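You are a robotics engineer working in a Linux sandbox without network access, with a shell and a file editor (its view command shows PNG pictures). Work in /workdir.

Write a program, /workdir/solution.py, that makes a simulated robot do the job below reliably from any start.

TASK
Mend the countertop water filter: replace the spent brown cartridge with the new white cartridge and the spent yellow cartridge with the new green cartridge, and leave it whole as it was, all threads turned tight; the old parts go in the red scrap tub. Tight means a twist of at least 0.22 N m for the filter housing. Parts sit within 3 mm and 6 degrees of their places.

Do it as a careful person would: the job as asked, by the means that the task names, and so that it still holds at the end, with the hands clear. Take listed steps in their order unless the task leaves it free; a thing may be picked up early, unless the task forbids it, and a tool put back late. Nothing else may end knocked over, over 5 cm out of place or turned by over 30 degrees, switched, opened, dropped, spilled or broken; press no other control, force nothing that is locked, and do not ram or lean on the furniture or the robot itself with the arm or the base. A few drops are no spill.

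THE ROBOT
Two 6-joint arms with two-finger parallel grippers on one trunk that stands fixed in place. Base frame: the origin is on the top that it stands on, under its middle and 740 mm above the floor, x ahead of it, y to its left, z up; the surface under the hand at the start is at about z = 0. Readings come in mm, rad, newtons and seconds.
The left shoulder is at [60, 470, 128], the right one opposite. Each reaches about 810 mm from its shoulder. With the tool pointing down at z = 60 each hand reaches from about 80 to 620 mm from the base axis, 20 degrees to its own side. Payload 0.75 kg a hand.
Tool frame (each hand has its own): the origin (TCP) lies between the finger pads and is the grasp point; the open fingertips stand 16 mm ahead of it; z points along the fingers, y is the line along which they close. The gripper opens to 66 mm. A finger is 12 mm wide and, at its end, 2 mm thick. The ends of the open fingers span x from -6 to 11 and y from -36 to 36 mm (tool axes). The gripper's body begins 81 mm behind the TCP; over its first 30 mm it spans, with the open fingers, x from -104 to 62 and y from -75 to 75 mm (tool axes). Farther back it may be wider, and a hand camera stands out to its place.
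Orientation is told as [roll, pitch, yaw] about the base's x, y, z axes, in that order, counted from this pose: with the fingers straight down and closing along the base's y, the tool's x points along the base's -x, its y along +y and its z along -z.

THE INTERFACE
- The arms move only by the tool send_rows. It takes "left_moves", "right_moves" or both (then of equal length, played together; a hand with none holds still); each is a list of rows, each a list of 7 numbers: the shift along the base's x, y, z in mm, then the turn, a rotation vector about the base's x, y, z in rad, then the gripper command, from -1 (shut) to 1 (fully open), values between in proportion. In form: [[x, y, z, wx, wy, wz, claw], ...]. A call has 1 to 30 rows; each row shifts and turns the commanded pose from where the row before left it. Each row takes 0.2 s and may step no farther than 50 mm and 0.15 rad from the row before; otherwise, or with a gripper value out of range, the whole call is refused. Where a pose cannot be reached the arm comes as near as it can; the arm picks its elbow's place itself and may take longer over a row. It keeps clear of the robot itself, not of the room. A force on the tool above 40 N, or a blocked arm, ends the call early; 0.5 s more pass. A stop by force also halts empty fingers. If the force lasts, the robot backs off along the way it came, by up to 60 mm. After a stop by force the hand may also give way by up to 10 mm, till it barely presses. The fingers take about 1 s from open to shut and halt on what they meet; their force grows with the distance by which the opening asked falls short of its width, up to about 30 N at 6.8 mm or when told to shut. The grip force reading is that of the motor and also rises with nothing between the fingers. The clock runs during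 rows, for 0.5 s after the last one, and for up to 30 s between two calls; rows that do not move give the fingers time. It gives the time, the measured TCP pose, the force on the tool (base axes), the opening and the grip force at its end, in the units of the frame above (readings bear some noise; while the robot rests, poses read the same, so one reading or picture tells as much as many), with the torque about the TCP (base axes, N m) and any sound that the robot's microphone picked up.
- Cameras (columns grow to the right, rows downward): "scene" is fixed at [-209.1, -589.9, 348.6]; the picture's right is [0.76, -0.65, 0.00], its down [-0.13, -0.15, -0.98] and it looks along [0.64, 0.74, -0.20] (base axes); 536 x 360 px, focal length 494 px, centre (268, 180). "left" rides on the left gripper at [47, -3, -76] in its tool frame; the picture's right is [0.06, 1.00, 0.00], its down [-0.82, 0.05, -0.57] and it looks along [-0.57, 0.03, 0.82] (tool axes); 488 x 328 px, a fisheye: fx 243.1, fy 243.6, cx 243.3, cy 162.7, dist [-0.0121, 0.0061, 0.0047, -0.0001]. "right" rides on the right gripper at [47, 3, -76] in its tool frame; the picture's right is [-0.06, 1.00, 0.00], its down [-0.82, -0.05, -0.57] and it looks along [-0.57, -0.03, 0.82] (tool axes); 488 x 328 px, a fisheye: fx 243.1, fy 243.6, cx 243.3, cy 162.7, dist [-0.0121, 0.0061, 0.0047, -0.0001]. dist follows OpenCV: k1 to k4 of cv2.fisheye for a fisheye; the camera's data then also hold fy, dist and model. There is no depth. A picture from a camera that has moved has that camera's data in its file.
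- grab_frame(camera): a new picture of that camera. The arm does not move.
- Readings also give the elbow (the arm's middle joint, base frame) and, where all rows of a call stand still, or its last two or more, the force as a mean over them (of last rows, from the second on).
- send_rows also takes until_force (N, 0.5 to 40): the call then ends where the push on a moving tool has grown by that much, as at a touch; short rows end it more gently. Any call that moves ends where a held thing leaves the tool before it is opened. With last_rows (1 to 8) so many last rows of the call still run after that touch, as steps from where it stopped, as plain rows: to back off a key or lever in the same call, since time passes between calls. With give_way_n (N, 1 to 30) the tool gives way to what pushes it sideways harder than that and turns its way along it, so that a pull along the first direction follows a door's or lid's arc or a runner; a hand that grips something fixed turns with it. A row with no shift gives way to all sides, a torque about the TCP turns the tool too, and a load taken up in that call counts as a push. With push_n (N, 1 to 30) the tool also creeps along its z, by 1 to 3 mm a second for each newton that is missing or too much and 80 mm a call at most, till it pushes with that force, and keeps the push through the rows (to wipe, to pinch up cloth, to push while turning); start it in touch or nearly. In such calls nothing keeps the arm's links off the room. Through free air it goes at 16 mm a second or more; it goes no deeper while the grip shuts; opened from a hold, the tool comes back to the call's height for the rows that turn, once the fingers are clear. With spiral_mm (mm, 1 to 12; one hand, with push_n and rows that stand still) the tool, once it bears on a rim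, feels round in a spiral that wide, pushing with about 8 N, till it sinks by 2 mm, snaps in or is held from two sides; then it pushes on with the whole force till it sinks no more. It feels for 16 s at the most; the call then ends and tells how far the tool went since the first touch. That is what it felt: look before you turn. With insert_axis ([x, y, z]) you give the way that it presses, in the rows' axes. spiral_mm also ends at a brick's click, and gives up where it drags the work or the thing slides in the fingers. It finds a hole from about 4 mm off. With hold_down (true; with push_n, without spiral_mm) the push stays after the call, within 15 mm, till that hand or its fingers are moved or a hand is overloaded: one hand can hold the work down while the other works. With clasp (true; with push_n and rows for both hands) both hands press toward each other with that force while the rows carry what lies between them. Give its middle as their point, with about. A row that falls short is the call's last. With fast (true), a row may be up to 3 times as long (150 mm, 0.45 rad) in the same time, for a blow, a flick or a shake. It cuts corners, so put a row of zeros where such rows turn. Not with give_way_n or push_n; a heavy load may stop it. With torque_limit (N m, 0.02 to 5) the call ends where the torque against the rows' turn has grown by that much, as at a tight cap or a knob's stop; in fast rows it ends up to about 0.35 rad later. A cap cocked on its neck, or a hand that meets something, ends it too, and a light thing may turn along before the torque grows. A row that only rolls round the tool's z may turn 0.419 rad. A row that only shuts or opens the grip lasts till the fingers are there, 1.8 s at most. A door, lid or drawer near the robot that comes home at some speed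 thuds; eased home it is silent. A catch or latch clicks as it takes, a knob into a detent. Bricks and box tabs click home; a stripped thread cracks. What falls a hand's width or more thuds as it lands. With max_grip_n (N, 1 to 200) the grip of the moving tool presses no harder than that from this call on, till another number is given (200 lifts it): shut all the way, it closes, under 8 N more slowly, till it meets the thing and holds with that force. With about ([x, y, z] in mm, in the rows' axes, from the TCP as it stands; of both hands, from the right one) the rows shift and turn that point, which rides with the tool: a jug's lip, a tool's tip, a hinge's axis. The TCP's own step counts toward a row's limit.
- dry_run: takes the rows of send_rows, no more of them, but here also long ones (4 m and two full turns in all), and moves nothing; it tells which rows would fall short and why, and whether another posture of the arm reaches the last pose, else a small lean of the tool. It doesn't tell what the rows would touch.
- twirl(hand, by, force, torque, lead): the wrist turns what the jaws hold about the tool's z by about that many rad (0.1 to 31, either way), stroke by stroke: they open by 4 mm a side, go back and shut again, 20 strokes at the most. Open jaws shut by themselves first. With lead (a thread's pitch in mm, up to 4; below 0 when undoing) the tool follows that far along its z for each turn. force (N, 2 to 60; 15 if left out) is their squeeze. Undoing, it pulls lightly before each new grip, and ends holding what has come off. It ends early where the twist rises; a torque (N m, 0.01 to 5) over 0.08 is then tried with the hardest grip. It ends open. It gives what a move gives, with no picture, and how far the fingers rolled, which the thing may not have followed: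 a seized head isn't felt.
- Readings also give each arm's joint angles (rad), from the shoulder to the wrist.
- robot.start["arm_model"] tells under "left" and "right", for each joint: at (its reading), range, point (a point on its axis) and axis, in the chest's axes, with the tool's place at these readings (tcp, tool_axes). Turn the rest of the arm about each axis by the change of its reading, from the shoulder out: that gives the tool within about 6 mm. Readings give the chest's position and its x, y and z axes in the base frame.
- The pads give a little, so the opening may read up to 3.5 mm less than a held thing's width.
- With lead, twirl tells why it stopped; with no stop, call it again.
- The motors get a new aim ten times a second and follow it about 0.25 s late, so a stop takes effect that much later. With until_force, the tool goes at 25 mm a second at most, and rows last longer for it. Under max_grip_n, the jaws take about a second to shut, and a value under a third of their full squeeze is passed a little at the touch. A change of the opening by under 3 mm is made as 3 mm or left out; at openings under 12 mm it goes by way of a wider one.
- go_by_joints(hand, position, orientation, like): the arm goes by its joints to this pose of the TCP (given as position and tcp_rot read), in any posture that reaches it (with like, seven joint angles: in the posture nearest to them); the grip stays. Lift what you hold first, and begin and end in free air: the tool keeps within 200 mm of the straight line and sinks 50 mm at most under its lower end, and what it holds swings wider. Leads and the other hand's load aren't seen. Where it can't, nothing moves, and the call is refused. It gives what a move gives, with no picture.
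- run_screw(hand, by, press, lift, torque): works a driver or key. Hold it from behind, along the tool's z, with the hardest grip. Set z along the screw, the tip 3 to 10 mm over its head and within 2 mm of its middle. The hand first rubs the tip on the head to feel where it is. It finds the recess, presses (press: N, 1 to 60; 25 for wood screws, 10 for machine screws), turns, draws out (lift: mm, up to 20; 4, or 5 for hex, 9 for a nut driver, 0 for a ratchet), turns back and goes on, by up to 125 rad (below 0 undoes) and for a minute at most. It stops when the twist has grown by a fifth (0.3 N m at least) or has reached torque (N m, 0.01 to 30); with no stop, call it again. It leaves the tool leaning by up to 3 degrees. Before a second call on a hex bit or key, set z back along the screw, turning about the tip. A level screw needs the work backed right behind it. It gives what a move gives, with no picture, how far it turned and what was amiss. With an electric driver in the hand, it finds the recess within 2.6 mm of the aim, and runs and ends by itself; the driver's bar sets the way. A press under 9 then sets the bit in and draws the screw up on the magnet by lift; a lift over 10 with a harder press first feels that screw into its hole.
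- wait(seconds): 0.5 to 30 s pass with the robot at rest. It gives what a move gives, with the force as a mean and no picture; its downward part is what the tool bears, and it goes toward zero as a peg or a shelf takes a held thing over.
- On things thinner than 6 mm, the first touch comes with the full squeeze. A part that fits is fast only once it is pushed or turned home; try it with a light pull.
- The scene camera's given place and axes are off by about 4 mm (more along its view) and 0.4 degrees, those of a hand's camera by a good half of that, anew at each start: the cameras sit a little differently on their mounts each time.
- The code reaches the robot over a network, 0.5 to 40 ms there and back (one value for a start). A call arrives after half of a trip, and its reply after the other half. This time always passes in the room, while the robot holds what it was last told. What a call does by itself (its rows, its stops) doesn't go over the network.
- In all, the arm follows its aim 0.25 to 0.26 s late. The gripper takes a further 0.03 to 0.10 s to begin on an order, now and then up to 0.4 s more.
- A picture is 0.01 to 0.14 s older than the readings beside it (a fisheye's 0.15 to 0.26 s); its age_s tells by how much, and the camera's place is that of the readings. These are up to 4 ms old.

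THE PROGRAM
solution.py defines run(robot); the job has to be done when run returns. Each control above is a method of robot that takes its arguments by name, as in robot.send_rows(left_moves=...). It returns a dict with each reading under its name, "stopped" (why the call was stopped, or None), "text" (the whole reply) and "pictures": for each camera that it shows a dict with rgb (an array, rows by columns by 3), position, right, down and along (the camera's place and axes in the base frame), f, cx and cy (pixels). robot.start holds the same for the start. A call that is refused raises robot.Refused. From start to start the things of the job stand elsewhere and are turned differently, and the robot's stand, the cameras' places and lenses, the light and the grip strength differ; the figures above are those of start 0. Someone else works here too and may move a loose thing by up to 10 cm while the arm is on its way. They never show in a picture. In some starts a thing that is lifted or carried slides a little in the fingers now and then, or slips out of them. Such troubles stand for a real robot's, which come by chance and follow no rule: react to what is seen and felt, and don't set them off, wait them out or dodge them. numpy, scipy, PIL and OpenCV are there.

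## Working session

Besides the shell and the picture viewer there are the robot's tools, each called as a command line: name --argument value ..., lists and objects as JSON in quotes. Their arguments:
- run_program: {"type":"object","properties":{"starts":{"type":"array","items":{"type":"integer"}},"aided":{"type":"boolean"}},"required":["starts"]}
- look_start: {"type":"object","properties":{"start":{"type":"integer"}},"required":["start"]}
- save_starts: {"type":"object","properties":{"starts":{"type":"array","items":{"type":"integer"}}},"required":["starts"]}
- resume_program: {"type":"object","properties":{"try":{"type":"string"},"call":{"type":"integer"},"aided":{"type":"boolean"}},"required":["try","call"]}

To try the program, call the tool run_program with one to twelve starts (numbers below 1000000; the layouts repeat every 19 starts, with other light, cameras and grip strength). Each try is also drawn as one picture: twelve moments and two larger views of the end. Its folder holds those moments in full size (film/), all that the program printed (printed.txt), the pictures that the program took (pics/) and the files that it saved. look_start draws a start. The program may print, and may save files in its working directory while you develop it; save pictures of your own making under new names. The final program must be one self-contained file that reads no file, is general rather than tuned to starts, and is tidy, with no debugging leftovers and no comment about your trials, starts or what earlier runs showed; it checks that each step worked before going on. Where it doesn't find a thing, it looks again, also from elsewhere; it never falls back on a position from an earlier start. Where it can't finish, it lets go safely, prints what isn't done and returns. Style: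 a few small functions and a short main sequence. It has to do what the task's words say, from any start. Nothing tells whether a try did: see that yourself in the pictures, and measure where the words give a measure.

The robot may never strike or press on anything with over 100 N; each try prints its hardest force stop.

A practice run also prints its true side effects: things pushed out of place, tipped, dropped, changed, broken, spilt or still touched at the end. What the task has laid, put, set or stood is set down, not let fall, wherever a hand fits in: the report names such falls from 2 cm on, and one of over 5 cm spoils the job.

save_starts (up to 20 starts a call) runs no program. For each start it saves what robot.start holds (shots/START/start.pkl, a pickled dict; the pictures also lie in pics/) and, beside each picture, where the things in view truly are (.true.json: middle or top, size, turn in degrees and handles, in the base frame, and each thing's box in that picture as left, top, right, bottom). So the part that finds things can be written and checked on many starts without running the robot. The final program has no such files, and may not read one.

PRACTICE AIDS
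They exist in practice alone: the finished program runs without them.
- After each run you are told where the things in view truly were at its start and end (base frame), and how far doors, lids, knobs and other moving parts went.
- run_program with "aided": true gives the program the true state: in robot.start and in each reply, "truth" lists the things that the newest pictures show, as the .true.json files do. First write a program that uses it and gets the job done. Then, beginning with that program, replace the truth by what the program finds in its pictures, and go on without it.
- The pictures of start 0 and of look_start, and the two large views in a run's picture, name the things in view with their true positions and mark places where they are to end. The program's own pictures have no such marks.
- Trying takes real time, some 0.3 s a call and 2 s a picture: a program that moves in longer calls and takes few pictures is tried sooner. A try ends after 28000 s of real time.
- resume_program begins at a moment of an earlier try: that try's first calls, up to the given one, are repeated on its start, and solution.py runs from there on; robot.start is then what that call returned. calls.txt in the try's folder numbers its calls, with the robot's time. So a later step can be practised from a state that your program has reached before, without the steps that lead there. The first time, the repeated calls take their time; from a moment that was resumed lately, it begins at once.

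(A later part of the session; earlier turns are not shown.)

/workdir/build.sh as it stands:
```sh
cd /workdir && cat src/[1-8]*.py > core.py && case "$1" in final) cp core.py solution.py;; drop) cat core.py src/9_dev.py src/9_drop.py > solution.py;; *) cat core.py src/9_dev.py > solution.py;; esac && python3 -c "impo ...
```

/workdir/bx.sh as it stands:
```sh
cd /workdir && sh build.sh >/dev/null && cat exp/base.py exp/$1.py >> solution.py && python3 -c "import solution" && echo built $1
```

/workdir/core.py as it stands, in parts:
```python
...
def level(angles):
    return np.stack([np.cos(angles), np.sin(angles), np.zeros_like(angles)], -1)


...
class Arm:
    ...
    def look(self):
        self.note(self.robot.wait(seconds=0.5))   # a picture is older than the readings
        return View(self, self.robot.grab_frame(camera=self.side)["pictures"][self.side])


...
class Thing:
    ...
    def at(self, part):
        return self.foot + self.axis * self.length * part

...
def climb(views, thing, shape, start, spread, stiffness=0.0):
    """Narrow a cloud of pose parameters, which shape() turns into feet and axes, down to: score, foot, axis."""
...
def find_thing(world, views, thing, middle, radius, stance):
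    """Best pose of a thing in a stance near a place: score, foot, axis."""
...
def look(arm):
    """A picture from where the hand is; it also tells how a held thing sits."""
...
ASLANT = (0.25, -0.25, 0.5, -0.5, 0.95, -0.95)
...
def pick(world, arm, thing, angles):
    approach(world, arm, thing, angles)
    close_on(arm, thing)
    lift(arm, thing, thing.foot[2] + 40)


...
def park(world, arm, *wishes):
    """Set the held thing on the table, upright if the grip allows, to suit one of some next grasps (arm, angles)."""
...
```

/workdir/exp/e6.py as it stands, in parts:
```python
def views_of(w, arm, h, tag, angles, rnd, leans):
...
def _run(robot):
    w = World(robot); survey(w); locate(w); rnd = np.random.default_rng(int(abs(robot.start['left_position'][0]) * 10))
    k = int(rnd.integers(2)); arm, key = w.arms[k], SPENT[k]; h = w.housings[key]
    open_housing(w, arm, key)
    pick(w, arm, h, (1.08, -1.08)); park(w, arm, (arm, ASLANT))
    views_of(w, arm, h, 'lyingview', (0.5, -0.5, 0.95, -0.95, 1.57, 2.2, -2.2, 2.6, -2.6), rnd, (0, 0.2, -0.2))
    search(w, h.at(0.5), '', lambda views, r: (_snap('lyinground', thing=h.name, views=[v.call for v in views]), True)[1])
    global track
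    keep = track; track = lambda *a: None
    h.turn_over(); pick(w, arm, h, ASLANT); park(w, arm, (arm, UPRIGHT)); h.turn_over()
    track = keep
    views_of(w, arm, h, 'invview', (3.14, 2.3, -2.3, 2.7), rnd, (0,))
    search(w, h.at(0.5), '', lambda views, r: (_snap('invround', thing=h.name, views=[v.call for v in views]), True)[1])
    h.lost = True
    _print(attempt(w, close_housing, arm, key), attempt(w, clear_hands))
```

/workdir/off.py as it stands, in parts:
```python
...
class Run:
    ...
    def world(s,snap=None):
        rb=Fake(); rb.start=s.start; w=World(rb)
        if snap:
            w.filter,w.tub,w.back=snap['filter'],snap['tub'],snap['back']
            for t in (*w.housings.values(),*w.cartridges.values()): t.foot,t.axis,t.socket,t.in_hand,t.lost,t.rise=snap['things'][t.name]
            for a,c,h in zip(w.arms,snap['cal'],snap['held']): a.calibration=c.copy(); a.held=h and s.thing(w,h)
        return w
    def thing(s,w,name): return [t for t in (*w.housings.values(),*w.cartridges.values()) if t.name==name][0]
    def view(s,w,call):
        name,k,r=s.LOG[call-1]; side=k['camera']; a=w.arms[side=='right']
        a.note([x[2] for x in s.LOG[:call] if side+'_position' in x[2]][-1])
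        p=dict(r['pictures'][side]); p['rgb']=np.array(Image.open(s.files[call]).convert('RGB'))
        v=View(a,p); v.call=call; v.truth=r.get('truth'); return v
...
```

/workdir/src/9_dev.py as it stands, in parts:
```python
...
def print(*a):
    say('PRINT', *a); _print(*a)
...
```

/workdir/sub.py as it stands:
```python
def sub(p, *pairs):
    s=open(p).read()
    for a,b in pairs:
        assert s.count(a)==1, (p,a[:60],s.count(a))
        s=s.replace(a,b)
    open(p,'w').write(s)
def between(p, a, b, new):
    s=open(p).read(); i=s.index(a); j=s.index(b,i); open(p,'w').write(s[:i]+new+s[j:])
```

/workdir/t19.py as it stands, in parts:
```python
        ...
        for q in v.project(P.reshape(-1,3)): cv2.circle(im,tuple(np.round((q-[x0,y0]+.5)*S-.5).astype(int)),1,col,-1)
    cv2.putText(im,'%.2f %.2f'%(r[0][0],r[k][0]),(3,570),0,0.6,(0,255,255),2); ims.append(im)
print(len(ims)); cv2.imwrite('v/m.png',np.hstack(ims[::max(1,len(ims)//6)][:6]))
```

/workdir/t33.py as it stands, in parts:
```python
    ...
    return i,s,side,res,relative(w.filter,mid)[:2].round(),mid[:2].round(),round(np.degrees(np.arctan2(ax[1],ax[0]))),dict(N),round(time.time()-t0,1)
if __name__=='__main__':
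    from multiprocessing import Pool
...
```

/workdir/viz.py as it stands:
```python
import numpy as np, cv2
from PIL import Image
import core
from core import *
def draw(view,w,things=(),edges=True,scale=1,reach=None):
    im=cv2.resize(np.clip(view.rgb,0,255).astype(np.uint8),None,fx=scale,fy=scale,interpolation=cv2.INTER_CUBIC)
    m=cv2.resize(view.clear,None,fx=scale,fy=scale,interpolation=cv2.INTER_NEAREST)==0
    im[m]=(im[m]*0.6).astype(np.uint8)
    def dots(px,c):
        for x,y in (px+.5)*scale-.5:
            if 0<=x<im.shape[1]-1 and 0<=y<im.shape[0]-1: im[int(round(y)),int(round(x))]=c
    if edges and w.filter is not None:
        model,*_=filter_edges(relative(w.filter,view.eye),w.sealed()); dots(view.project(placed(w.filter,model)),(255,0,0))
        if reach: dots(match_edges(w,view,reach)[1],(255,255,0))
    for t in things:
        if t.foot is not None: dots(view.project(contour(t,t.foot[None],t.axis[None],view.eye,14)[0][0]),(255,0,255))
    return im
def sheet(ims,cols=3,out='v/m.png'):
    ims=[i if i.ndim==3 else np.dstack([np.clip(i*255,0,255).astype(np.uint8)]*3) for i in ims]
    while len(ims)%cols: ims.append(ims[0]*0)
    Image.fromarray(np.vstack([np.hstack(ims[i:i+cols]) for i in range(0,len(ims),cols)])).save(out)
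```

run_program --starts '[61,62,63,64]' --aided true

```text
start 61: the program ran to its end; ended at 222 s after 122 calls; force stops 0; side effects: none; picture: runs/032_start61/film.png
truly, at the start (base frame, mm): red seal middle [300.0, 15.0, 40.0], turned -90.0 degrees; white cartridge middle [158.0, -83.0, 48.0], turned -156.0 degrees; red seal middle [300.0, -70.0, 40.0], turned -90.0 degrees; black cartridge middle [300.0, -70.0, 86.0], turned -90.0 degrees; red seal middle [300.0, -155.0, 40.0], turned -90.0 degrees; green cartridge middle [153.0, 7.0, 48.0], turned 91.0 degrees; filter housing middle [300.0, 15.0, 98.0], turned -90.0 degrees; filter housing middle [300.0, -70.0, 98.0], turned -90.0 degrees; filter housing middle [300.0, -155.0, 98.0], turned -90.0 degrees; filter spout middle [300.0, -265.0, 125.0], turned -90.0 degrees; spent brown cartridge middle [300.0, 15.0, 86.0], turned -90.0 degrees; spent yellow cartridge middle [300.0, -155.0, 86.0], turned -90.0 degrees; red scrap tub top [335.0, 236.0, 4.0], turned -68.0 degrees; filter base middle [300.0, -91.0, 30.0], turned -90.0 degrees; red scrap tub middle [335.0, 236.0, 20.0], turned -68.0 degrees; leaflet middle [599.0, 26.0, 133.0], turned -91.0 degrees
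truly, at the end (base frame, mm): red seal middle [300.0, 15.0, 40.0], turned -90.0 degrees; white cartridge middle [158.0, -83.0, 48.0], turned -156.0 degrees; red seal middle [300.0, -70.0, 40.0], turned -90.0 degrees; black cartridge middle [300.0, -70.0, 86.0], turned -90.0 degrees; red seal middle [300.0, -155.0, 40.0], turned -90.0 degrees; green cartridge middle [153.0, 7.0, 48.0], turned 91.0 degrees; filter housing middle [300.0, 15.0, 98.0], turned -90.0 degrees; filter housing middle [300.0, -70.0, 98.0], turned -90.0 degrees; filter housing middle [139.0, -205.0, 56.0], turned -101.0 degrees; filter spout middle [300.0, -265.0, 125.0], turned -90.0 degrees; spent brown cartridge middle [300.0, 15.0, 86.0], turned -90.0 degrees; spent yellow cartridge middle [300.0, -155.0, 86.0], turned -90.0 degrees; red scrap tub top [335.0, 236.0, 4.0], turned -68.0 degrees; filter base middle [300.0, -91.0, 30.0], turned -90.0 degrees; red scrap tub middle [335.0, 236.0, 20.0], turned -68.0 degrees; seal board middle [440.0, -240.0, 13.0], turned -90.0 degrees
1754, in _run
    pick(w, arm, h, (1.08, -1.08)); park(w, arm, (arm, ASLANT))
    ~~~~^^^^^^^^^^^^^^^^^^^^^^^^^^
  File "solution.py", line 1669, in g
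    r = f(*a, **k)
  File "solution.py", line 1285, in pick
    approach(world, arm, thing, angles)
    ~~~~~~~~^^^^^^^^^^^^^^^^^^^^^^^^^^^
  File "solution.py", line 1212, in approach
    R, p = reach_for(world, arm, thing, *grasp, opening_for(thing))
           ~~~~~~~~~^^^^^^^^^^^^^^^^^^^^^^^^^^^^^^^^^^^^^^^^^^^^^^^
  File "solution.py", line 1197, in reach_for
    track_filter(world, arm) if thing.socket else track(world, arm, thing)
                                                  ~~~~~^^^^^^^^^^^^^^^^^^^
  File "solution.py", line 1669, in g
    r = f(*a, **k)
  File "solution.py", line 1123, in track
    raise Trouble(f"the {thing.name} isn't where it was")
<run_path>.Trouble: the housing of the yellow cartridge isn't where it was

calls 122 time 221.6 cpu 30

start 62: the program ran to its end; ended at 191 s after 116 calls; force stops 0; side effects: none; picture: runs/032_start62/film.png
truly, at the start (base frame, mm): red seal middle [300.0, 15.0, 40.0], turned -90.0 degrees; white cartridge middle [161.0, -61.0, 48.0], turned -161.0 degrees; red seal middle [300.0, -70.0, 40.0], turned -90.0 degrees; black cartridge middle [300.0, -70.0, 86.0], turned -90.0 degrees; red seal middle [300.0, -155.0, 40.0], turned -90.0 degrees; green cartridge middle [197.0, -158.0, 48.0], turned -63.0 degrees; filter housing middle [300.0, 15.0, 98.0], turned -90.0 degrees; filter housing middle [300.0, -70.0, 98.0], turned -90.0 degrees; filter housing middle [300.0, -155.0, 98.0], turned -90.0 degrees; filter spout middle [300.0, -265.0, 125.0], turned -90.0 degrees; spent brown cartridge middle [300.0, 15.0, 86.0], turned -90.0 degrees; spent yellow cartridge middle [300.0, -155.0, 86.0], turned -90.0 degrees; red scrap tub top [252.0, 234.0, 4.0], turned -91.0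 degrees; seal board middle [440.0, -240.0, 13.0], turned -90.0 degrees; filter base middle [300.0, -91.0, 30.0], turned -90.0 degrees; leaflet middle [576.0, 137.0, 133.0], turned -88.0 degrees
truly, at the end (base frame, mm): red seal middle [300.0, 15.0, 40.0], turned -90.0 degrees; white cartridge middle [161.0, -61.0, 48.0], turned -161.0 degrees; red seal middle [300.0, -70.0, 40.0], turned -90.0 degrees; black cartridge middle [300.0, -70.0, 86.0], turned -90.0 degrees; red seal middle [300.0, -155.0, 40.0], turned -90.0 degrees; green cartridge middle [197.0, -158.0, 48.0], turned -63.0 degrees; filter housing middle [139.0, 49.0, 56.0], turned 34.0 degrees; filter housing middle [300.0, -70.0, 98.0], turned -90.0 degrees; filter housing middle [300.0, -155.0, 98.0], turned -90.0 degrees; filter spout middle [300.0, -265.0, 125.0], turned -90.0 degrees; spent brown cartridge middle [300.0, 15.0, 86.0], turned -90.0 degrees; spent yellow cartridge middle [300.0, -155.0, 86.0], turned -90.0 degrees; red scrap tub middle [252.0, 234.0, 20.0], turned -91.0 degrees; filter base middle [300.0, -91.0, 30.0], turned -90.0 degrees; seal board middle [440.0, -240.0, 13.0], turned -90.0 degrees
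 1754, in _run
    pick(w, arm, h, (1.08, -1.08)); park(w, arm, (arm, ASLANT))
    ~~~~^^^^^^^^^^^^^^^^^^^^^^^^^^
  File "solution.py", line 1669, in g
    r = f(*a, **k)
  File "solution.py", line 1285, in pick
    approach(world, arm, thing, angles)
    ~~~~~~~~^^^^^^^^^^^^^^^^^^^^^^^^^^^
  File "solution.py", line 1212, in approach
    R, p = reach_for(world, arm, thing, *grasp, opening_for(thing))
           ~~~~~~~~~^^^^^^^^^^^^^^^^^^^^^^^^^^^^^^^^^^^^^^^^^^^^^^^
  File "solution.py", line 1197, in reach_for
    track_filter(world, arm) if thing.socket else track(world, arm, thing)
                                                  ~~~~~^^^^^^^^^^^^^^^^^^^
  File "solution.py", line 1669, in g
    r = f(*a, **k)
  File "solution.py", line 1123, in track
    raise Trouble(f"the {thing.name} isn't where it was")
<run_path>.Trouble: the housing of the brown cartridge isn't where it was

calls 116 time 191.3 cpu 17

start 63: the program ran to its end; ended at 190 s after 114 calls; force stops 0; side effects: none; picture: runs/032_start63/film.png
truly, at the start (base frame, mm): red seal middle [250.0, 115.0, 40.0], turned -90.0 degrees; white cartridge middle [32.0, 309.0, 48.0], turned 117.0 degrees; red seal middle [250.0, 30.0, 40.0], turned -90.0 degrees; black cartridge middle [250.0, 30.0, 86.0], turned -90.0 degrees; red seal middle [250.0, -55.0, 40.0], turned -90.0 degrees; green cartridge middle [122.0, 221.0, 48.0], turned 103.0 degrees; filter housing middle [250.0, 115.0, 98.0], turned -90.0 degrees; filter housing middle [250.0, 30.0, 98.0], turned -90.0 degrees; filter housing middle [250.0, -55.0, 98.0], turned -90.0 degrees; filter spout middle [250.0, -165.0, 125.0], turned -90.0 degrees; spent brown cartridge middle [250.0, 115.0, 86.0], turned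 -90.0 degrees; spent yellow cartridge middle [250.0, -55.0, 86.0], turned -90.0 degrees; red scrap tub top [318.0, 311.0, 4.0], turned -72.0 degrees; filter base middle [250.0, 9.0, 30.0], turned -90.0 degrees; seal board middle [390.0, -140.0, 13.0], turned -90.0 degrees; red scrap tub middle [318.0, 311.0, 20.0], turned -72.0 degrees
truly, at the end (base frame, mm): red seal middle [250.0, 115.0, 40.0], turned -90.0 degrees; white cartridge middle [32.0, 309.0, 48.0], turned 117.0 degrees; red seal middle [250.0, 30.0, 40.0], turned -90.0 degrees; black cartridge middle [250.0, 30.0, 86.0], turned -90.0 degrees; red seal middle [250.0, -55.0, 40.0], turned -90.0 degrees; green cartridge middle [122.0, 221.0, 48.0], turned 103.0 degrees; filter housing middle [37.0, 146.0, 56.0], turned 28.0 degrees; filter housing middle [250.0, 30.0, 98.0], turned -90.0 degrees; filter housing middle [250.0, -55.0, 98.0], turned -90.0 degrees; filter spout middle [250.0, -165.0, 125.0], turned -90.0 degrees; spent brown cartridge middle [250.0, 115.0, 86.0], turned -90.0 degrees; spent yellow cartridge middle [250.0, -55.0, 86.0], turned -90.0 degrees; filter base middle [250.0, 9.0, 30.0], turned -90.0 degrees; red scrap tub middle [318.0, 311.0, 20.0], turned -72.0 degrees; seal board middle [390.0, -140.0, 13.0], turned -90.0 degrees
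 1754, in _run
    pick(w, arm, h, (1.08, -1.08)); park(w, arm, (arm, ASLANT))
    ~~~~^^^^^^^^^^^^^^^^^^^^^^^^^^
  File "solution.py", line 1669, in g
    r = f(*a, **k)
  File "solution.py", line 1285, in pick
    approach(world, arm, thing, angles)
    ~~~~~~~~^^^^^^^^^^^^^^^^^^^^^^^^^^^
  File "solution.py", line 1212, in approach
    R, p = reach_for(world, arm, thing, *grasp, opening_for(thing))
           ~~~~~~~~~^^^^^^^^^^^^^^^^^^^^^^^^^^^^^^^^^^^^^^^^^^^^^^^
  File "solution.py", line 1197, in reach_for
    track_filter(world, arm) if thing.socket else track(world, arm, thing)
                                                  ~~~~~^^^^^^^^^^^^^^^^^^^
  File "solution.py", line 1669, in g
    r = f(*a, **k)
  File "solution.py", line 1123, in track
    raise Trouble(f"the {thing.name} isn't where it was")
<run_path>.Trouble: the housing of the brown cartridge isn't where it was

calls 114 time 190.2 cpu 17

start 64: the program ran to its end; ended at 209 s after 118 calls; force stops 0; side effects: none; picture: runs/032_start64/film.png
truly, at the start (base frame, mm): red seal middle [200.0, 15.0, 40.0], turned -90.0 degrees; white cartridge middle [189.0, 258.0, 48.0], turned 174.0 degrees; red seal middle [200.0, -70.0, 40.0], turned -90.0 degrees; black cartridge middle [200.0, -70.0, 86.0], turned -90.0 degrees; red seal middle [200.0, -155.0, 40.0], turned -90.0 degrees; green cartridge middle [94.0, 132.0, 48.0], turned 170.0 degrees; filter housing middle [200.0, 15.0, 98.0], turned -90.0 degrees; filter housing middle [200.0, -70.0, 98.0], turned -90.0 degrees; filter housing middle [200.0, -155.0, 98.0], turned -90.0 degrees; filter spout middle [200.0, -265.0, 125.0], turned -90.0 degrees; spent brown cartridge middle [200.0, 15.0, 86.0],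 turned -90.0 degrees; spent yellow cartridge middle [200.0, -155.0, 86.0], turned -90.0 degrees; red scrap tub top [303.0, 225.0, 4.0], turned -89.0 degrees; leaflet middle [504.0, 39.0, 133.0], turned -90.0 degrees; seal board middle [340.0, -240.0, 13.0], turned -90.0 degrees; filter base middle [200.0, -91.0, 30.0], turned -90.0 degrees
truly, at the end (base frame, mm): red seal middle [200.0, 15.0, 40.0], turned -90.0 degrees; white cartridge middle [189.0, 258.0, 48.0], turned 174.0 degrees; red seal middle [200.0, -70.0, 40.0], turned -90.0 degrees; black cartridge middle [200.0, -70.0, 86.0], turned -90.0 degrees; red seal middle [200.0, -155.0, 40.0], turned -90.0 degrees; green cartridge middle [94.0, 132.0, 48.0], turned 170.0 degrees; filter housing middle [200.0, 15.0, 98.0], turned -90.0 degrees; filter housing middle [200.0, -70.0, 98.0], turned -90.0 degrees; filter housing middle [46.0, -158.0, 56.0], turned -64.0 degrees; filter spout middle [200.0, -265.0, 125.0], turned -90.0 degrees; spent brown cartridge middle [200.0, 15.0, 86.0], turned -90.0 degrees; spent yellow cartridge middle [200.0, -155.0, 86.0], turned -90.0 degrees; red scrap tub top [303.0, 225.0, 4.0], turned -89.0 degrees; filter base middle [200.0, -91.0, 30.0], turned -90.0 degrees; red scrap tub middle [303.0, 225.0, 20.0], turned -89.0 degrees; seal board middle [340.0, -240.0, 13.0], turned -90.0 degrees
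1754, in _run
    pick(w, arm, h, (1.08, -1.08)); park(w, arm, (arm, ASLANT))
    ~~~~^^^^^^^^^^^^^^^^^^^^^^^^^^
  File "solution.py", line 1669, in g
    r = f(*a, **k)
  File "solution.py", line 1285, in pick
    approach(world, arm, thing, angles)
    ~~~~~~~~^^^^^^^^^^^^^^^^^^^^^^^^^^^
  File "solution.py", line 1212, in approach
    R, p = reach_for(world, arm, thing, *grasp, opening_for(thing))
           ~~~~~~~~~^^^^^^^^^^^^^^^^^^^^^^^^^^^^^^^^^^^^^^^^^^^^^^^
  File "solution.py", line 1197, in reach_for
    track_filter(world, arm) if thing.socket else track(world, arm, thing)
                                                  ~~~~~^^^^^^^^^^^^^^^^^^^
  File "solution.py", line 1669, in g
    r = f(*a, **k)
  File "solution.py", line 1123, in track
    raise Trouble(f"the {thing.name} isn't where it was")
<run_path>.Trouble: the housing of the yellow cartridge isn't where it was

calls 118 time 208.5 cpu 17
```

```bash
cd /workdir && grep "see housing" runs/032_*/trace.txt | cut -c1-140; python3 - <<'EOF'
from sub import *
sub('exp/e6.py', ("""    pick(w, arm, h, (1.08, -1.08)); park(w, arm, (arm, ASLANT))
""", """    global track
    keep = track
    def track(w, arm, t):
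        v = arm.look(); s, f, a = find_thing(w, [v], t, t.at(.5), 12, t.stance)
        if a @ t.axis < 0: f, a = f + a * t.length, -a
        if t.lying: t.foot, t.axis = f, a
    views_of(w, arm, h, 'standview', (0.5, -0.5, 1.0, -1.0), rnd, (0,))
    pick(w, arm, h, (1.08, -1.08)); park(w, arm, (arm, ASLANT))
"""), ("""    global track
    keep = track; track = lambda *a: None
""", ""))
EOF
sh bx.sh e6
```

```text
runs/032_start61/trace.txt:[117 t=212]     see housing of the yellow cartridge 0.57 standing 20 [ 129.9 -203.7    0. ]
runs/032_start61/trace.txt:[117 t=212]     see housing of the yellow cartridge 0.57 standing 120 [ 130.2 -204.6    0. ]
runs/032_start61/trace.txt:[122 t=222]     see housing of the yellow cartridge 0.25 standing 20 [ 116.7 -199.9    0. ]
runs/032_start62/trace.txt:[112 t=183]     see housing of the brown cartridge 0.64 standing 20 [141.5  47.5   0. ]
runs/032_start62/trace.txt:[116 t=191]     see housing of the brown cartridge 0.32 standing 20 [136.8  51.2   0. ]
runs/032_start63/trace.txt:[109 t=181]     see housing of the brown cartridge 0.67 standing 20 [ 46.2 145.2   0. ]
runs/032_start63/trace.txt:[114 t=190]     see housing of the brown cartridge 0.27 standing 20 [ 59.4 141.9   0. ]
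runs/032_start64/trace.txt:[113 t=199]     see housing of the yellow cartridge 0.65 standing 20 [  47.5 -156.7    0. ]
runs/032_start64/trace.txt:[118 t=208]     see housing of the yellow cartridge 0.32 standing 20 [  54.2 -156.1    0. ]
built e6
```

run_program --starts '[61,62,63,64]' --aided true

```text
start 61: the program ran to its end; ended at 435 s after 244 calls; force stops 0; side effects: none; picture: runs/033_start61/film.png
truly, at the start (base frame, mm): red seal middle [300.0, 15.0, 40.0], turned -90.0 degrees; white cartridge middle [158.0, -83.0, 48.0], turned -156.0 degrees; red seal middle [300.0, -70.0, 40.0], turned -90.0 degrees; black cartridge middle [300.0, -70.0, 86.0], turned -90.0 degrees; red seal middle [300.0, -155.0, 40.0], turned -90.0 degrees; green cartridge middle [153.0, 7.0, 48.0], turned 91.0 degrees; filter housing middle [300.0, 15.0, 98.0], turned -90.0 degrees; filter housing middle [300.0, -70.0, 98.0], turned -90.0 degrees; filter housing middle [300.0, -155.0, 98.0], turned -90.0 degrees; filter spout middle [300.0, -265.0, 125.0], turned -90.0 degrees; spent brown cartridge middle [300.0, 15.0, 86.0], turned -90.0 degrees; spent yellow cartridge middle [300.0, -155.0, 86.0], turned -90.0 degrees; red scrap tub top [335.0, 236.0, 4.0], turned -68.0 degrees; filter base middle [300.0, -91.0, 30.0], turned -90.0 degrees; red scrap tub middle [335.0, 236.0, 20.0], turned -68.0 degrees; leaflet middle [599.0, 26.0, 133.0], turned -91.0 degrees
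truly, at the end (base frame, mm): red seal middle [300.0, 15.0, 40.0], turned -90.0 degrees; white cartridge middle [158.0, -83.0, 48.0], turned -156.0 degrees; red seal middle [300.0, -70.0, 40.0], turned -90.0 degrees; black cartridge middle [300.0, -70.0, 86.0], turned -90.0 degrees; red seal middle [300.0, -155.0, 40.0], turned -90.0 degrees; green cartridge middle [153.0, 7.0, 48.0], turned 91.0 degrees; filter housing middle [300.0, 15.0, 98.0], turned -90.0 degrees; filter housing middle [300.0, -70.0, 98.0], turned -90.0 degrees; filter housing middle [141.0, -200.0, 27.0], turned 91.0 degrees; filter spout middle [300.0, -265.0, 125.0], turned -90.0 degrees; spent brown cartridge middle [300.0, 15.0, 86.0], turned -90.0 degrees; spent yellow cartridge middle [300.0, -155.0, 86.0], turned -90.0 degrees; red scrap tub top [335.0, 236.0, 4.0], turned -68.0 degrees; filter base middle [300.0, -91.0, 30.0], turned -90.0 degrees; red scrap tub middle [335.0, 236.0, 20.0], turned -68.0 degrees; seal board middle [440.0, -240.0, 13.0], turned -90.0 degrees
Traceback (most recent call last):
  File "solution.py", line 1714, in run
    try: _run(Proxy(robot))
         ~~~~^^^^^^^^^^^^^^
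  File "solution.py", line 1764, in _run
    h.turn_over(); pick(w, arm, h, ASLANT); park(w, arm, (arm, UPRIGHT)); h.turn_over()
                   ~~~~^^^^^^^^^^^^^^^^^^^
  File "solution.py", line 1669, in g
    r = f(*a, **k)
  File "solution.py", line 1285, in pick
    approach(world, arm, thing, angles)
    ~~~~~~~~^^^^^^^^^^^^^^^^^^^^^^^^^^^
  File "solution.py", line 1211, in approach
    raise Trouble(f"the {arm.side} hand can't get at the {thing.name}")
<run_path>.Trouble: the right hand can't get at the housing of the yellow cartridge

calls 244 time 435.5 cpu 35

start 62: the program ran to its end; ended at 1119 s after 668 calls; force stops 0; side effects: none; picture: runs/033_start62/film.png
truly, at the start (base frame, mm): red seal middle [300.0, 15.0, 40.0], turned -90.0 degrees; white cartridge middle [161.0, -61.0, 48.0], turned -161.0 degrees; red seal middle [300.0, -70.0, 40.0], turned -90.0 degrees; black cartridge middle [300.0, -70.0, 86.0], turned -90.0 degrees; red seal middle [300.0, -155.0, 40.0], turned -90.0 degrees; green cartridge middle [197.0, -158.0, 48.0], turned -63.0 degrees; filter housing middle [300.0, 15.0, 98.0], turned -90.0 degrees; filter housing middle [300.0, -70.0, 98.0], turned -90.0 degrees; filter housing middle [300.0, -155.0, 98.0], turned -90.0 degrees; filter spout middle [300.0, -265.0, 125.0], turned -90.0 degrees; spent brown cartridge middle [300.0, 15.0, 86.0], turned -90.0 degrees; spent yellow cartridge middle [300.0, -155.0, 86.0], turned -90.0 degrees; red scrap tub top [252.0, 234.0, 4.0], turned -91.0 degrees; seal board middle [440.0, -240.0, 13.0], turned -90.0 degrees; filter base middle [300.0, -91.0, 30.0], turned -90.0 degrees; leaflet middle [576.0, 137.0, 133.0], turned -88.0 degrees
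truly, at the end (base frame, mm): red seal middle [300.0, 15.0, 40.0], turned -90.0 degrees; white cartridge middle [161.0, -61.0, 48.0], turned -161.0 degrees; red seal middle [300.0, -70.0, 40.0], turned -90.0 degrees; black cartridge middle [300.0, -70.0, 86.0], turned -90.0 degrees; red seal middle [300.0, -155.0, 40.0], turned -90.0 degrees; green cartridge middle [197.0, -158.0, 48.0], turned -63.0 degrees; filter housing middle [98.0, 118.0, 56.0], turned 40.0 degrees; filter housing middle [300.0, -70.0, 98.0], turned -90.0 degrees; filter housing middle [300.0, -155.0, 98.0], turned -90.0 degrees; filter spout middle [300.0, -264.0, 125.0], turned -90.0 degrees; spent brown cartridge middle [300.0, 15.0, 86.0], turned -90.0 degrees; spent yellow cartridge middle [300.0, -155.0, 86.0], turned -90.0 degrees; red scrap tub middle [252.0, 234.0, 20.0], turned -91.0 degrees; seal board middle [440.0, -240.0, 13.0], turned -90.0 degrees; filter base middle [300.0, -91.0, 30.0], turned -90.0 degrees
Mishap: the housing of the brown cartridge isn't where it was
Mishap: the housing of the brown cartridge isn't where it was
Mishap: the housing of the brown cartridge isn't where it was
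Mishap: the housing of the brown cartridge isn't where it was
Mishap: the housing of the brown cartridge isn't where it was
Mishap: the housing of the brown cartridge isn't where it was
Mishap: the housing of the brown cartridge isn't where it was
Mishap: the housing of the brown cartridge isn't where it was
Mishap: the housing of the brown cartridge isn't where it was
Mishap: the housing of the brown cartridge isn't where it was
Mishap: the housing of the brown cartridge isn't where it was
Mishap: the housing of the brown cartridge isn't where it was
False True
calls 668 time 1119.0 cpu 107

start 63: the program ran to its end; ended at 1135 s after 666 calls; force stops 0; side effects: none; picture: runs/033_start63/film.png
truly, at the start (base frame, mm): red seal middle [250.0, 115.0, 40.0], turned -90.0 degrees; white cartridge middle [32.0, 309.0, 48.0], turned 117.0 degrees; red seal middle [250.0, 30.0, 40.0], turned -90.0 degrees; black cartridge middle [250.0, 30.0, 86.0], turned -90.0 degrees; red seal middle [250.0, -55.0, 40.0], turned -90.0 degrees; green cartridge middle [122.0, 221.0, 48.0], turned 103.0 degrees; filter housing middle [250.0, 115.0, 98.0], turned -90.0 degrees; filter housing middle [250.0, 30.0, 98.0], turned -90.0 degrees; filter housing middle [250.0, -55.0, 98.0], turned -90.0 degrees; filter spout middle [250.0, -165.0, 125.0], turned -90.0 degrees; spent brown cartridge middle [250.0, 115.0, 86.0], turned -90.0 degrees; spent yellow cartridge middle [250.0, -55.0, 86.0], turned -90.0 degrees; red scrap tub top [318.0, 311.0, 4.0], turned -72.0 degrees; filter base middle [250.0, 9.0, 30.0], turned -90.0 degrees; seal board middle [390.0, -140.0, 13.0], turned -90.0 degrees; red scrap tub middle [318.0, 311.0, 20.0], turned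 -72.0 degrees
truly, at the end (base frame, mm): red seal middle [250.0, 115.0, 40.0], turned -90.0 degrees; white cartridge middle [32.0, 309.0, 48.0], turned 117.0 degrees; red seal middle [250.0, 30.0, 40.0], turned -90.0 degrees; black cartridge middle [250.0, 30.0, 86.0], turned -90.0 degrees; red seal middle [250.0, -55.0, 40.0], turned -90.0 degrees; green cartridge middle [122.0, 221.0, 48.0], turned 103.0 degrees; filter housing middle [52.0, 139.0, 56.0], turned 85.0 degrees; filter housing middle [250.0, 30.0, 98.0], turned -90.0 degrees; filter housing middle [250.0, -55.0, 98.0], turned -90.0 degrees; filter spout middle [250.0, -165.0, 125.0], turned -90.0 degrees; spent brown cartridge middle [249.0, 115.0, 86.0], turned -87.0 degrees; spent yellow cartridge middle [250.0, -55.0, 86.0], turned -90.0 degrees; red scrap tub middle [318.0, 311.0, 20.0], turned -72.0 degrees; seal board middle [390.0, -140.0, 13.0], turned -90.0 degrees
Mishap: the housing of the brown cartridge isn't where it was
Mishap: the housing of the brown cartridge isn't where it was
Mishap: the housing of the brown cartridge isn't where it was
Mishap: the housing of the brown cartridge isn't where it was
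Mishap: the housing of the brown cartridge isn't where it was
Mishap: the housing of the brown cartridge isn't where it was
Mishap: the housing of the brown cartridge isn't where it was
Mishap: the housing of the brown cartridge isn't where it was
Mishap: the housing of the brown cartridge isn't where it was
Mishap: the housing of the brown cartridge isn't where it was
Mishap: the housing of the brown cartridge isn't where it was
Mishap: the housing of the brown cartridge isn't where it was
False True
calls 666 time 1135.2 cpu 103

start 64: the program ran to its end; ended at 450 s after 250 calls; force stops 0; side effects: none; picture: runs/033_start64/film.png
truly, at the start (base frame, mm): red seal middle [200.0, 15.0, 40.0], turned -90.0 degrees; white cartridge middle [189.0, 258.0, 48.0], turned 174.0 degrees; red seal middle [200.0, -70.0, 40.0], turned -90.0 degrees; black cartridge middle [200.0, -70.0, 86.0], turned -90.0 degrees; red seal middle [200.0, -155.0, 40.0], turned -90.0 degrees; green cartridge middle [94.0, 132.0, 48.0], turned 170.0 degrees; filter housing middle [200.0, 15.0, 98.0], turned -90.0 degrees; filter housing middle [200.0, -70.0, 98.0], turned -90.0 degrees; filter housing middle [200.0, -155.0, 98.0], turned -90.0 degrees; filter spout middle [200.0, -265.0, 125.0], turned -90.0 degrees; spent brown cartridge middle [200.0, 15.0, 86.0], turned -90.0 degrees; spent yellow cartridge middle [200.0, -155.0, 86.0], turned -90.0 degrees; red scrap tub top [303.0, 225.0, 4.0], turned -89.0 degrees; leaflet middle [504.0, 39.0, 133.0], turned -90.0 degrees; seal board middle [340.0, -240.0, 13.0], turned -90.0 degrees; filter base middle [200.0, -91.0, 30.0], turned -90.0 degrees
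truly, at the end (base frame, mm): red seal middle [200.0, 15.0, 40.0], turned -90.0 degrees; white cartridge middle [189.0, 258.0, 48.0], turned 174.0 degrees; red seal middle [200.0, -70.0, 40.0], turned -90.0 degrees; black cartridge middle [200.0, -70.0, 86.0], turned -90.0 degrees; red seal middle [200.0, -155.0, 40.0], turned -90.0 degrees; green cartridge middle [94.0, 132.0, 48.0], turned 170.0 degrees; filter housing middle [200.0, 15.0, 98.0], turned -90.0 degrees; filter housing middle [200.0, -70.0, 98.0], turned -90.0 degrees; filter housing middle [47.0, -150.0, 27.0], turned 90.0 degrees; filter spout middle [200.0, -265.0, 125.0], turned -90.0 degrees; spent brown cartridge middle [200.0, 15.0, 86.0], turned -90.0 degrees; spent yellow cartridge middle [200.0, -155.0, 86.0], turned -90.0 degrees; red scrap tub top [303.0, 225.0, 4.0], turned -89.0 degrees; filter base middle [200.0, -91.0, 30.0], turned -90.0 degrees; red scrap tub middle [303.0, 225.0, 20.0], turned -89.0 degrees; seal board middle [340.0, -240.0, 13.0], turned -90.0 degrees
Traceback (most recent call last):
  File "solution.py", line 1714, in run
    try: _run(Proxy(robot))
         ~~~~^^^^^^^^^^^^^^
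  File "solution.py", line 1764, in _run
    h.turn_over(); pick(w, arm, h, ASLANT); park(w, arm, (arm, UPRIGHT)); h.turn_over()
                   ~~~~^^^^^^^^^^^^^^^^^^^
  File "solution.py", line 1669, in g
    r = f(*a, **k)
  File "solution.py", line 1285, in pick
    approach(world, arm, thing, angles)
    ~~~~~~~~^^^^^^^^^^^^^^^^^^^^^^^^^^^
  File "solution.py", line 1211, in approach
    raise Trouble(f"the {arm.side} hand can't get at the {thing.name}")
<run_path>.Trouble: the right hand can't get at the housing of the yellow cartridge

calls 250 time 450.2 cpu 22
```

```bash
cd /workdir && cat > t41.py <<'EOF'
from off import *
import core
def cases(pat='033',kinds=('standview','lyingview','invview','lyinground','invround')):
    for d in sorted(glob.glob(f'runs/{pat}*')):
        r=Run(d)
        for s in r.SNAP:
            if s['kind'] in kinds:
                w=r.world(s); t=r.thing(w,s['thing']); vs=[r.view(w,c) for c in s['views']]
                yield d[-2:],s,w,t,vs
def near(views,t,foot,axis,w):
    ly=abs(axis[2])<.5; mid=foot+axis*t.length/2
    def shape(x):
        ax=level(x[:,2]) if ly else np.tile(axis,(len(x),1))
        return np.c_[x[:,:2],np.full(len(x),27. if ly else 56.)]-ax*t.length/2,ax
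    return core.climb(views,t,shape,np.r_[mid[:2],np.arctan2(axis[1],axis[0])][:2+ly],(4,4,.06)[:2+ly],0.005)
if __name__=='__main__':
    ims=[]
    for n,s,w,t,vs in cases():
        a=near(vs,t,t.foot,t.axis,w); b=near(vs,t,t.at(1),-t.axis,w)
        print(n,s['kind'],s['call'],s.get('angle'),'%.2f %.2f'%(a[0],b[0]),'<<' if a[0]<b[0]+.03 else '', 'low' if a[0]<.51 else '')
        if len(vs)==1 and n==sys.argv[1]:
            t.foot,t.axis=a[1:]; im=draw(vs[0],w,[t],edges=False,scale=0.8); cv2.putText(im,'%d %.2f %.2f'%(s['call'],a[0],b[0]),(5,20),0,0.6,(255,255,0),2); ims.append(im)
    sheet(ims[:24],4)
EOF
python3 t41.py 62 | awk '{printf "%s | ", $0; if (NR%3==0) print ""}'
```

```text
61 standview 118 0.5 0.67 0.41   | 61 standview 124 0.5 0.58 0.37   | 61 standview 130 -0.5 0.48 0.45  low | 
61 standview 135 -0.5 0.36 0.42 << low | 61 standview 141 1.0 0.69 0.51   | 61 standview 146 1.0 0.71 0.52   | 
61 standview 152 -1.0 0.26 0.31 << low | 61 standview 157 -1.0 0.32 0.31 << low | 61 lyingview 187 0.5 0.61 0.52   | 
61 lyingview 192 0.5 0.42 0.40 << low | 61 lyingview 197 0.95 0.78 0.51   | 61 lyingview 202 0.95 0.76 0.43   | 
61 lyingview 208 -0.95 0.37 0.22  low | 61 lyingview 213 -0.95 0.41 0.49 << low | 61 lyingview 219 1.57 0.76 0.48   | 
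61 lyingview 224 1.57 0.68 0.51   | 61 lyinground 244 None 0.65 0.43   | 62 standview 117 0.5 0.69 0.38   | 
62 standview 120 0.5 0.65 0.37   | 62 standview 125 -0.5 0.40 0.46 << low | 62 standview 130 -0.5 0.62 0.49   | 
62 standview 135 1.0 0.68 0.45   | 62 standview 140 1.0 0.70 0.49   | 62 standview 146 -1.0 0.44 0.50 << low | 
62 standview 152 -1.0 0.35 0.37 << low | 62 lyingview 184 0.95 0.58 0.43   | 62 lyingview 189 0.95 0.54 0.44   | 
62 lyingview 195 -0.95 0.37 0.34 << low | 62 lyingview 200 -0.95 0.36 0.38 << low | 62 lyingview 206 1.57 0.71 0.44   | 
62 lyingview 211 1.57 0.71 0.47   | 62 lyingview 216 2.2 0.35 0.36 << low | 62 lyingview 222 -2.2 0.45 0.51 << low | 
62 lyingview 227 -2.2 0.44 0.46 << low | 62 lyinground 248 None 0.64 0.40   | 62 invview 283 2.3 0.58 0.28   | 
62 invview 289 2.3 0.42 0.37  low | 62 invview 294 -2.3 0.47 0.47 << low | 62 invview 300 -2.3 0.58 0.56 <<  | 
62 invview 305 2.7 0.44 0.41 << low | 62 invview 311 2.7 0.55 0.40   | 62 invround 332 None 0.62 0.51   | 
63 standview 117 0.5 0.58 0.43   | 63 standview 122 0.5 0.62 0.41   | 63 standview 128 -0.5 0.50 0.46  low | 
63 standview 133 -0.5 0.68 0.47   | 63 standview 139 1.0 0.67 0.45   | 63 standview 144 1.0 0.66 0.42   | 
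63 standview 150 -1.0 0.30 0.38 << low | 63 standview 156 -1.0 0.29 0.35 << low | 63 lyingview 191 0.95 0.52 0.50 <<  | 
63 lyingview 196 0.95 0.52 0.47   | 63 lyingview 201 1.57 0.55 0.38   | 63 lyingview 206 1.57 0.64 0.38   | 
63 lyingview 211 2.2 0.70 0.39   | 63 lyingview 216 2.2 0.63 0.36   | 63 lyingview 222 -2.2 0.38 0.45 << low | 
63 lyingview 227 -2.2 0.51 0.38   | 63 lyingview 233 2.6 0.47 0.37  low | 63 lyinground 254 None 0.65 0.41   | 
63 invview 284 2.3 0.26 0.13  low | 63 invview 290 2.3 0.31 0.14  low | 63 invview 296 -2.3 0.55 0.53 <<  | 
63 invview 303 -2.3 0.16 0.12  low | 63 invview 309 2.7 0.18 0.18 << low | 63 invview 315 2.7 0.57 0.34   | 
63 invround 336 None 0.46 0.33  low | 64 standview 121 0.5 0.78 0.48   | 64 standview 126 0.5 0.69 0.38   | 
64 standview 131 -0.5 0.51 0.51 << low | 64 standview 136 -0.5 0.42 0.45 << low | 64 standview 142 1.0 0.69 0.46   | 
64 standview 147 1.0 0.67 0.44   | 64 standview 153 -1.0 0.36 0.35 << low | 64 standview 159 -1.0 0.43 0.51 << low | 
64 lyingview 193 0.5 0.58 0.45   | 64 lyingview 198 0.5 0.54 0.48   | 64 lyingview 203 0.95 0.77 0.52   | 
64 lyingview 208 0.95 0.78 0.53   | 64 lyingview 214 -0.95 0.34 0.25  low | 64 lyingview 219 -0.95 0.21 0.14  low | 
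64 lyingview 225 1.57 0.73 0.59   | 64 lyingview 230 1.57 0.80 0.57   | 64 lyinground 250 None 0.75 0.51   | 
```

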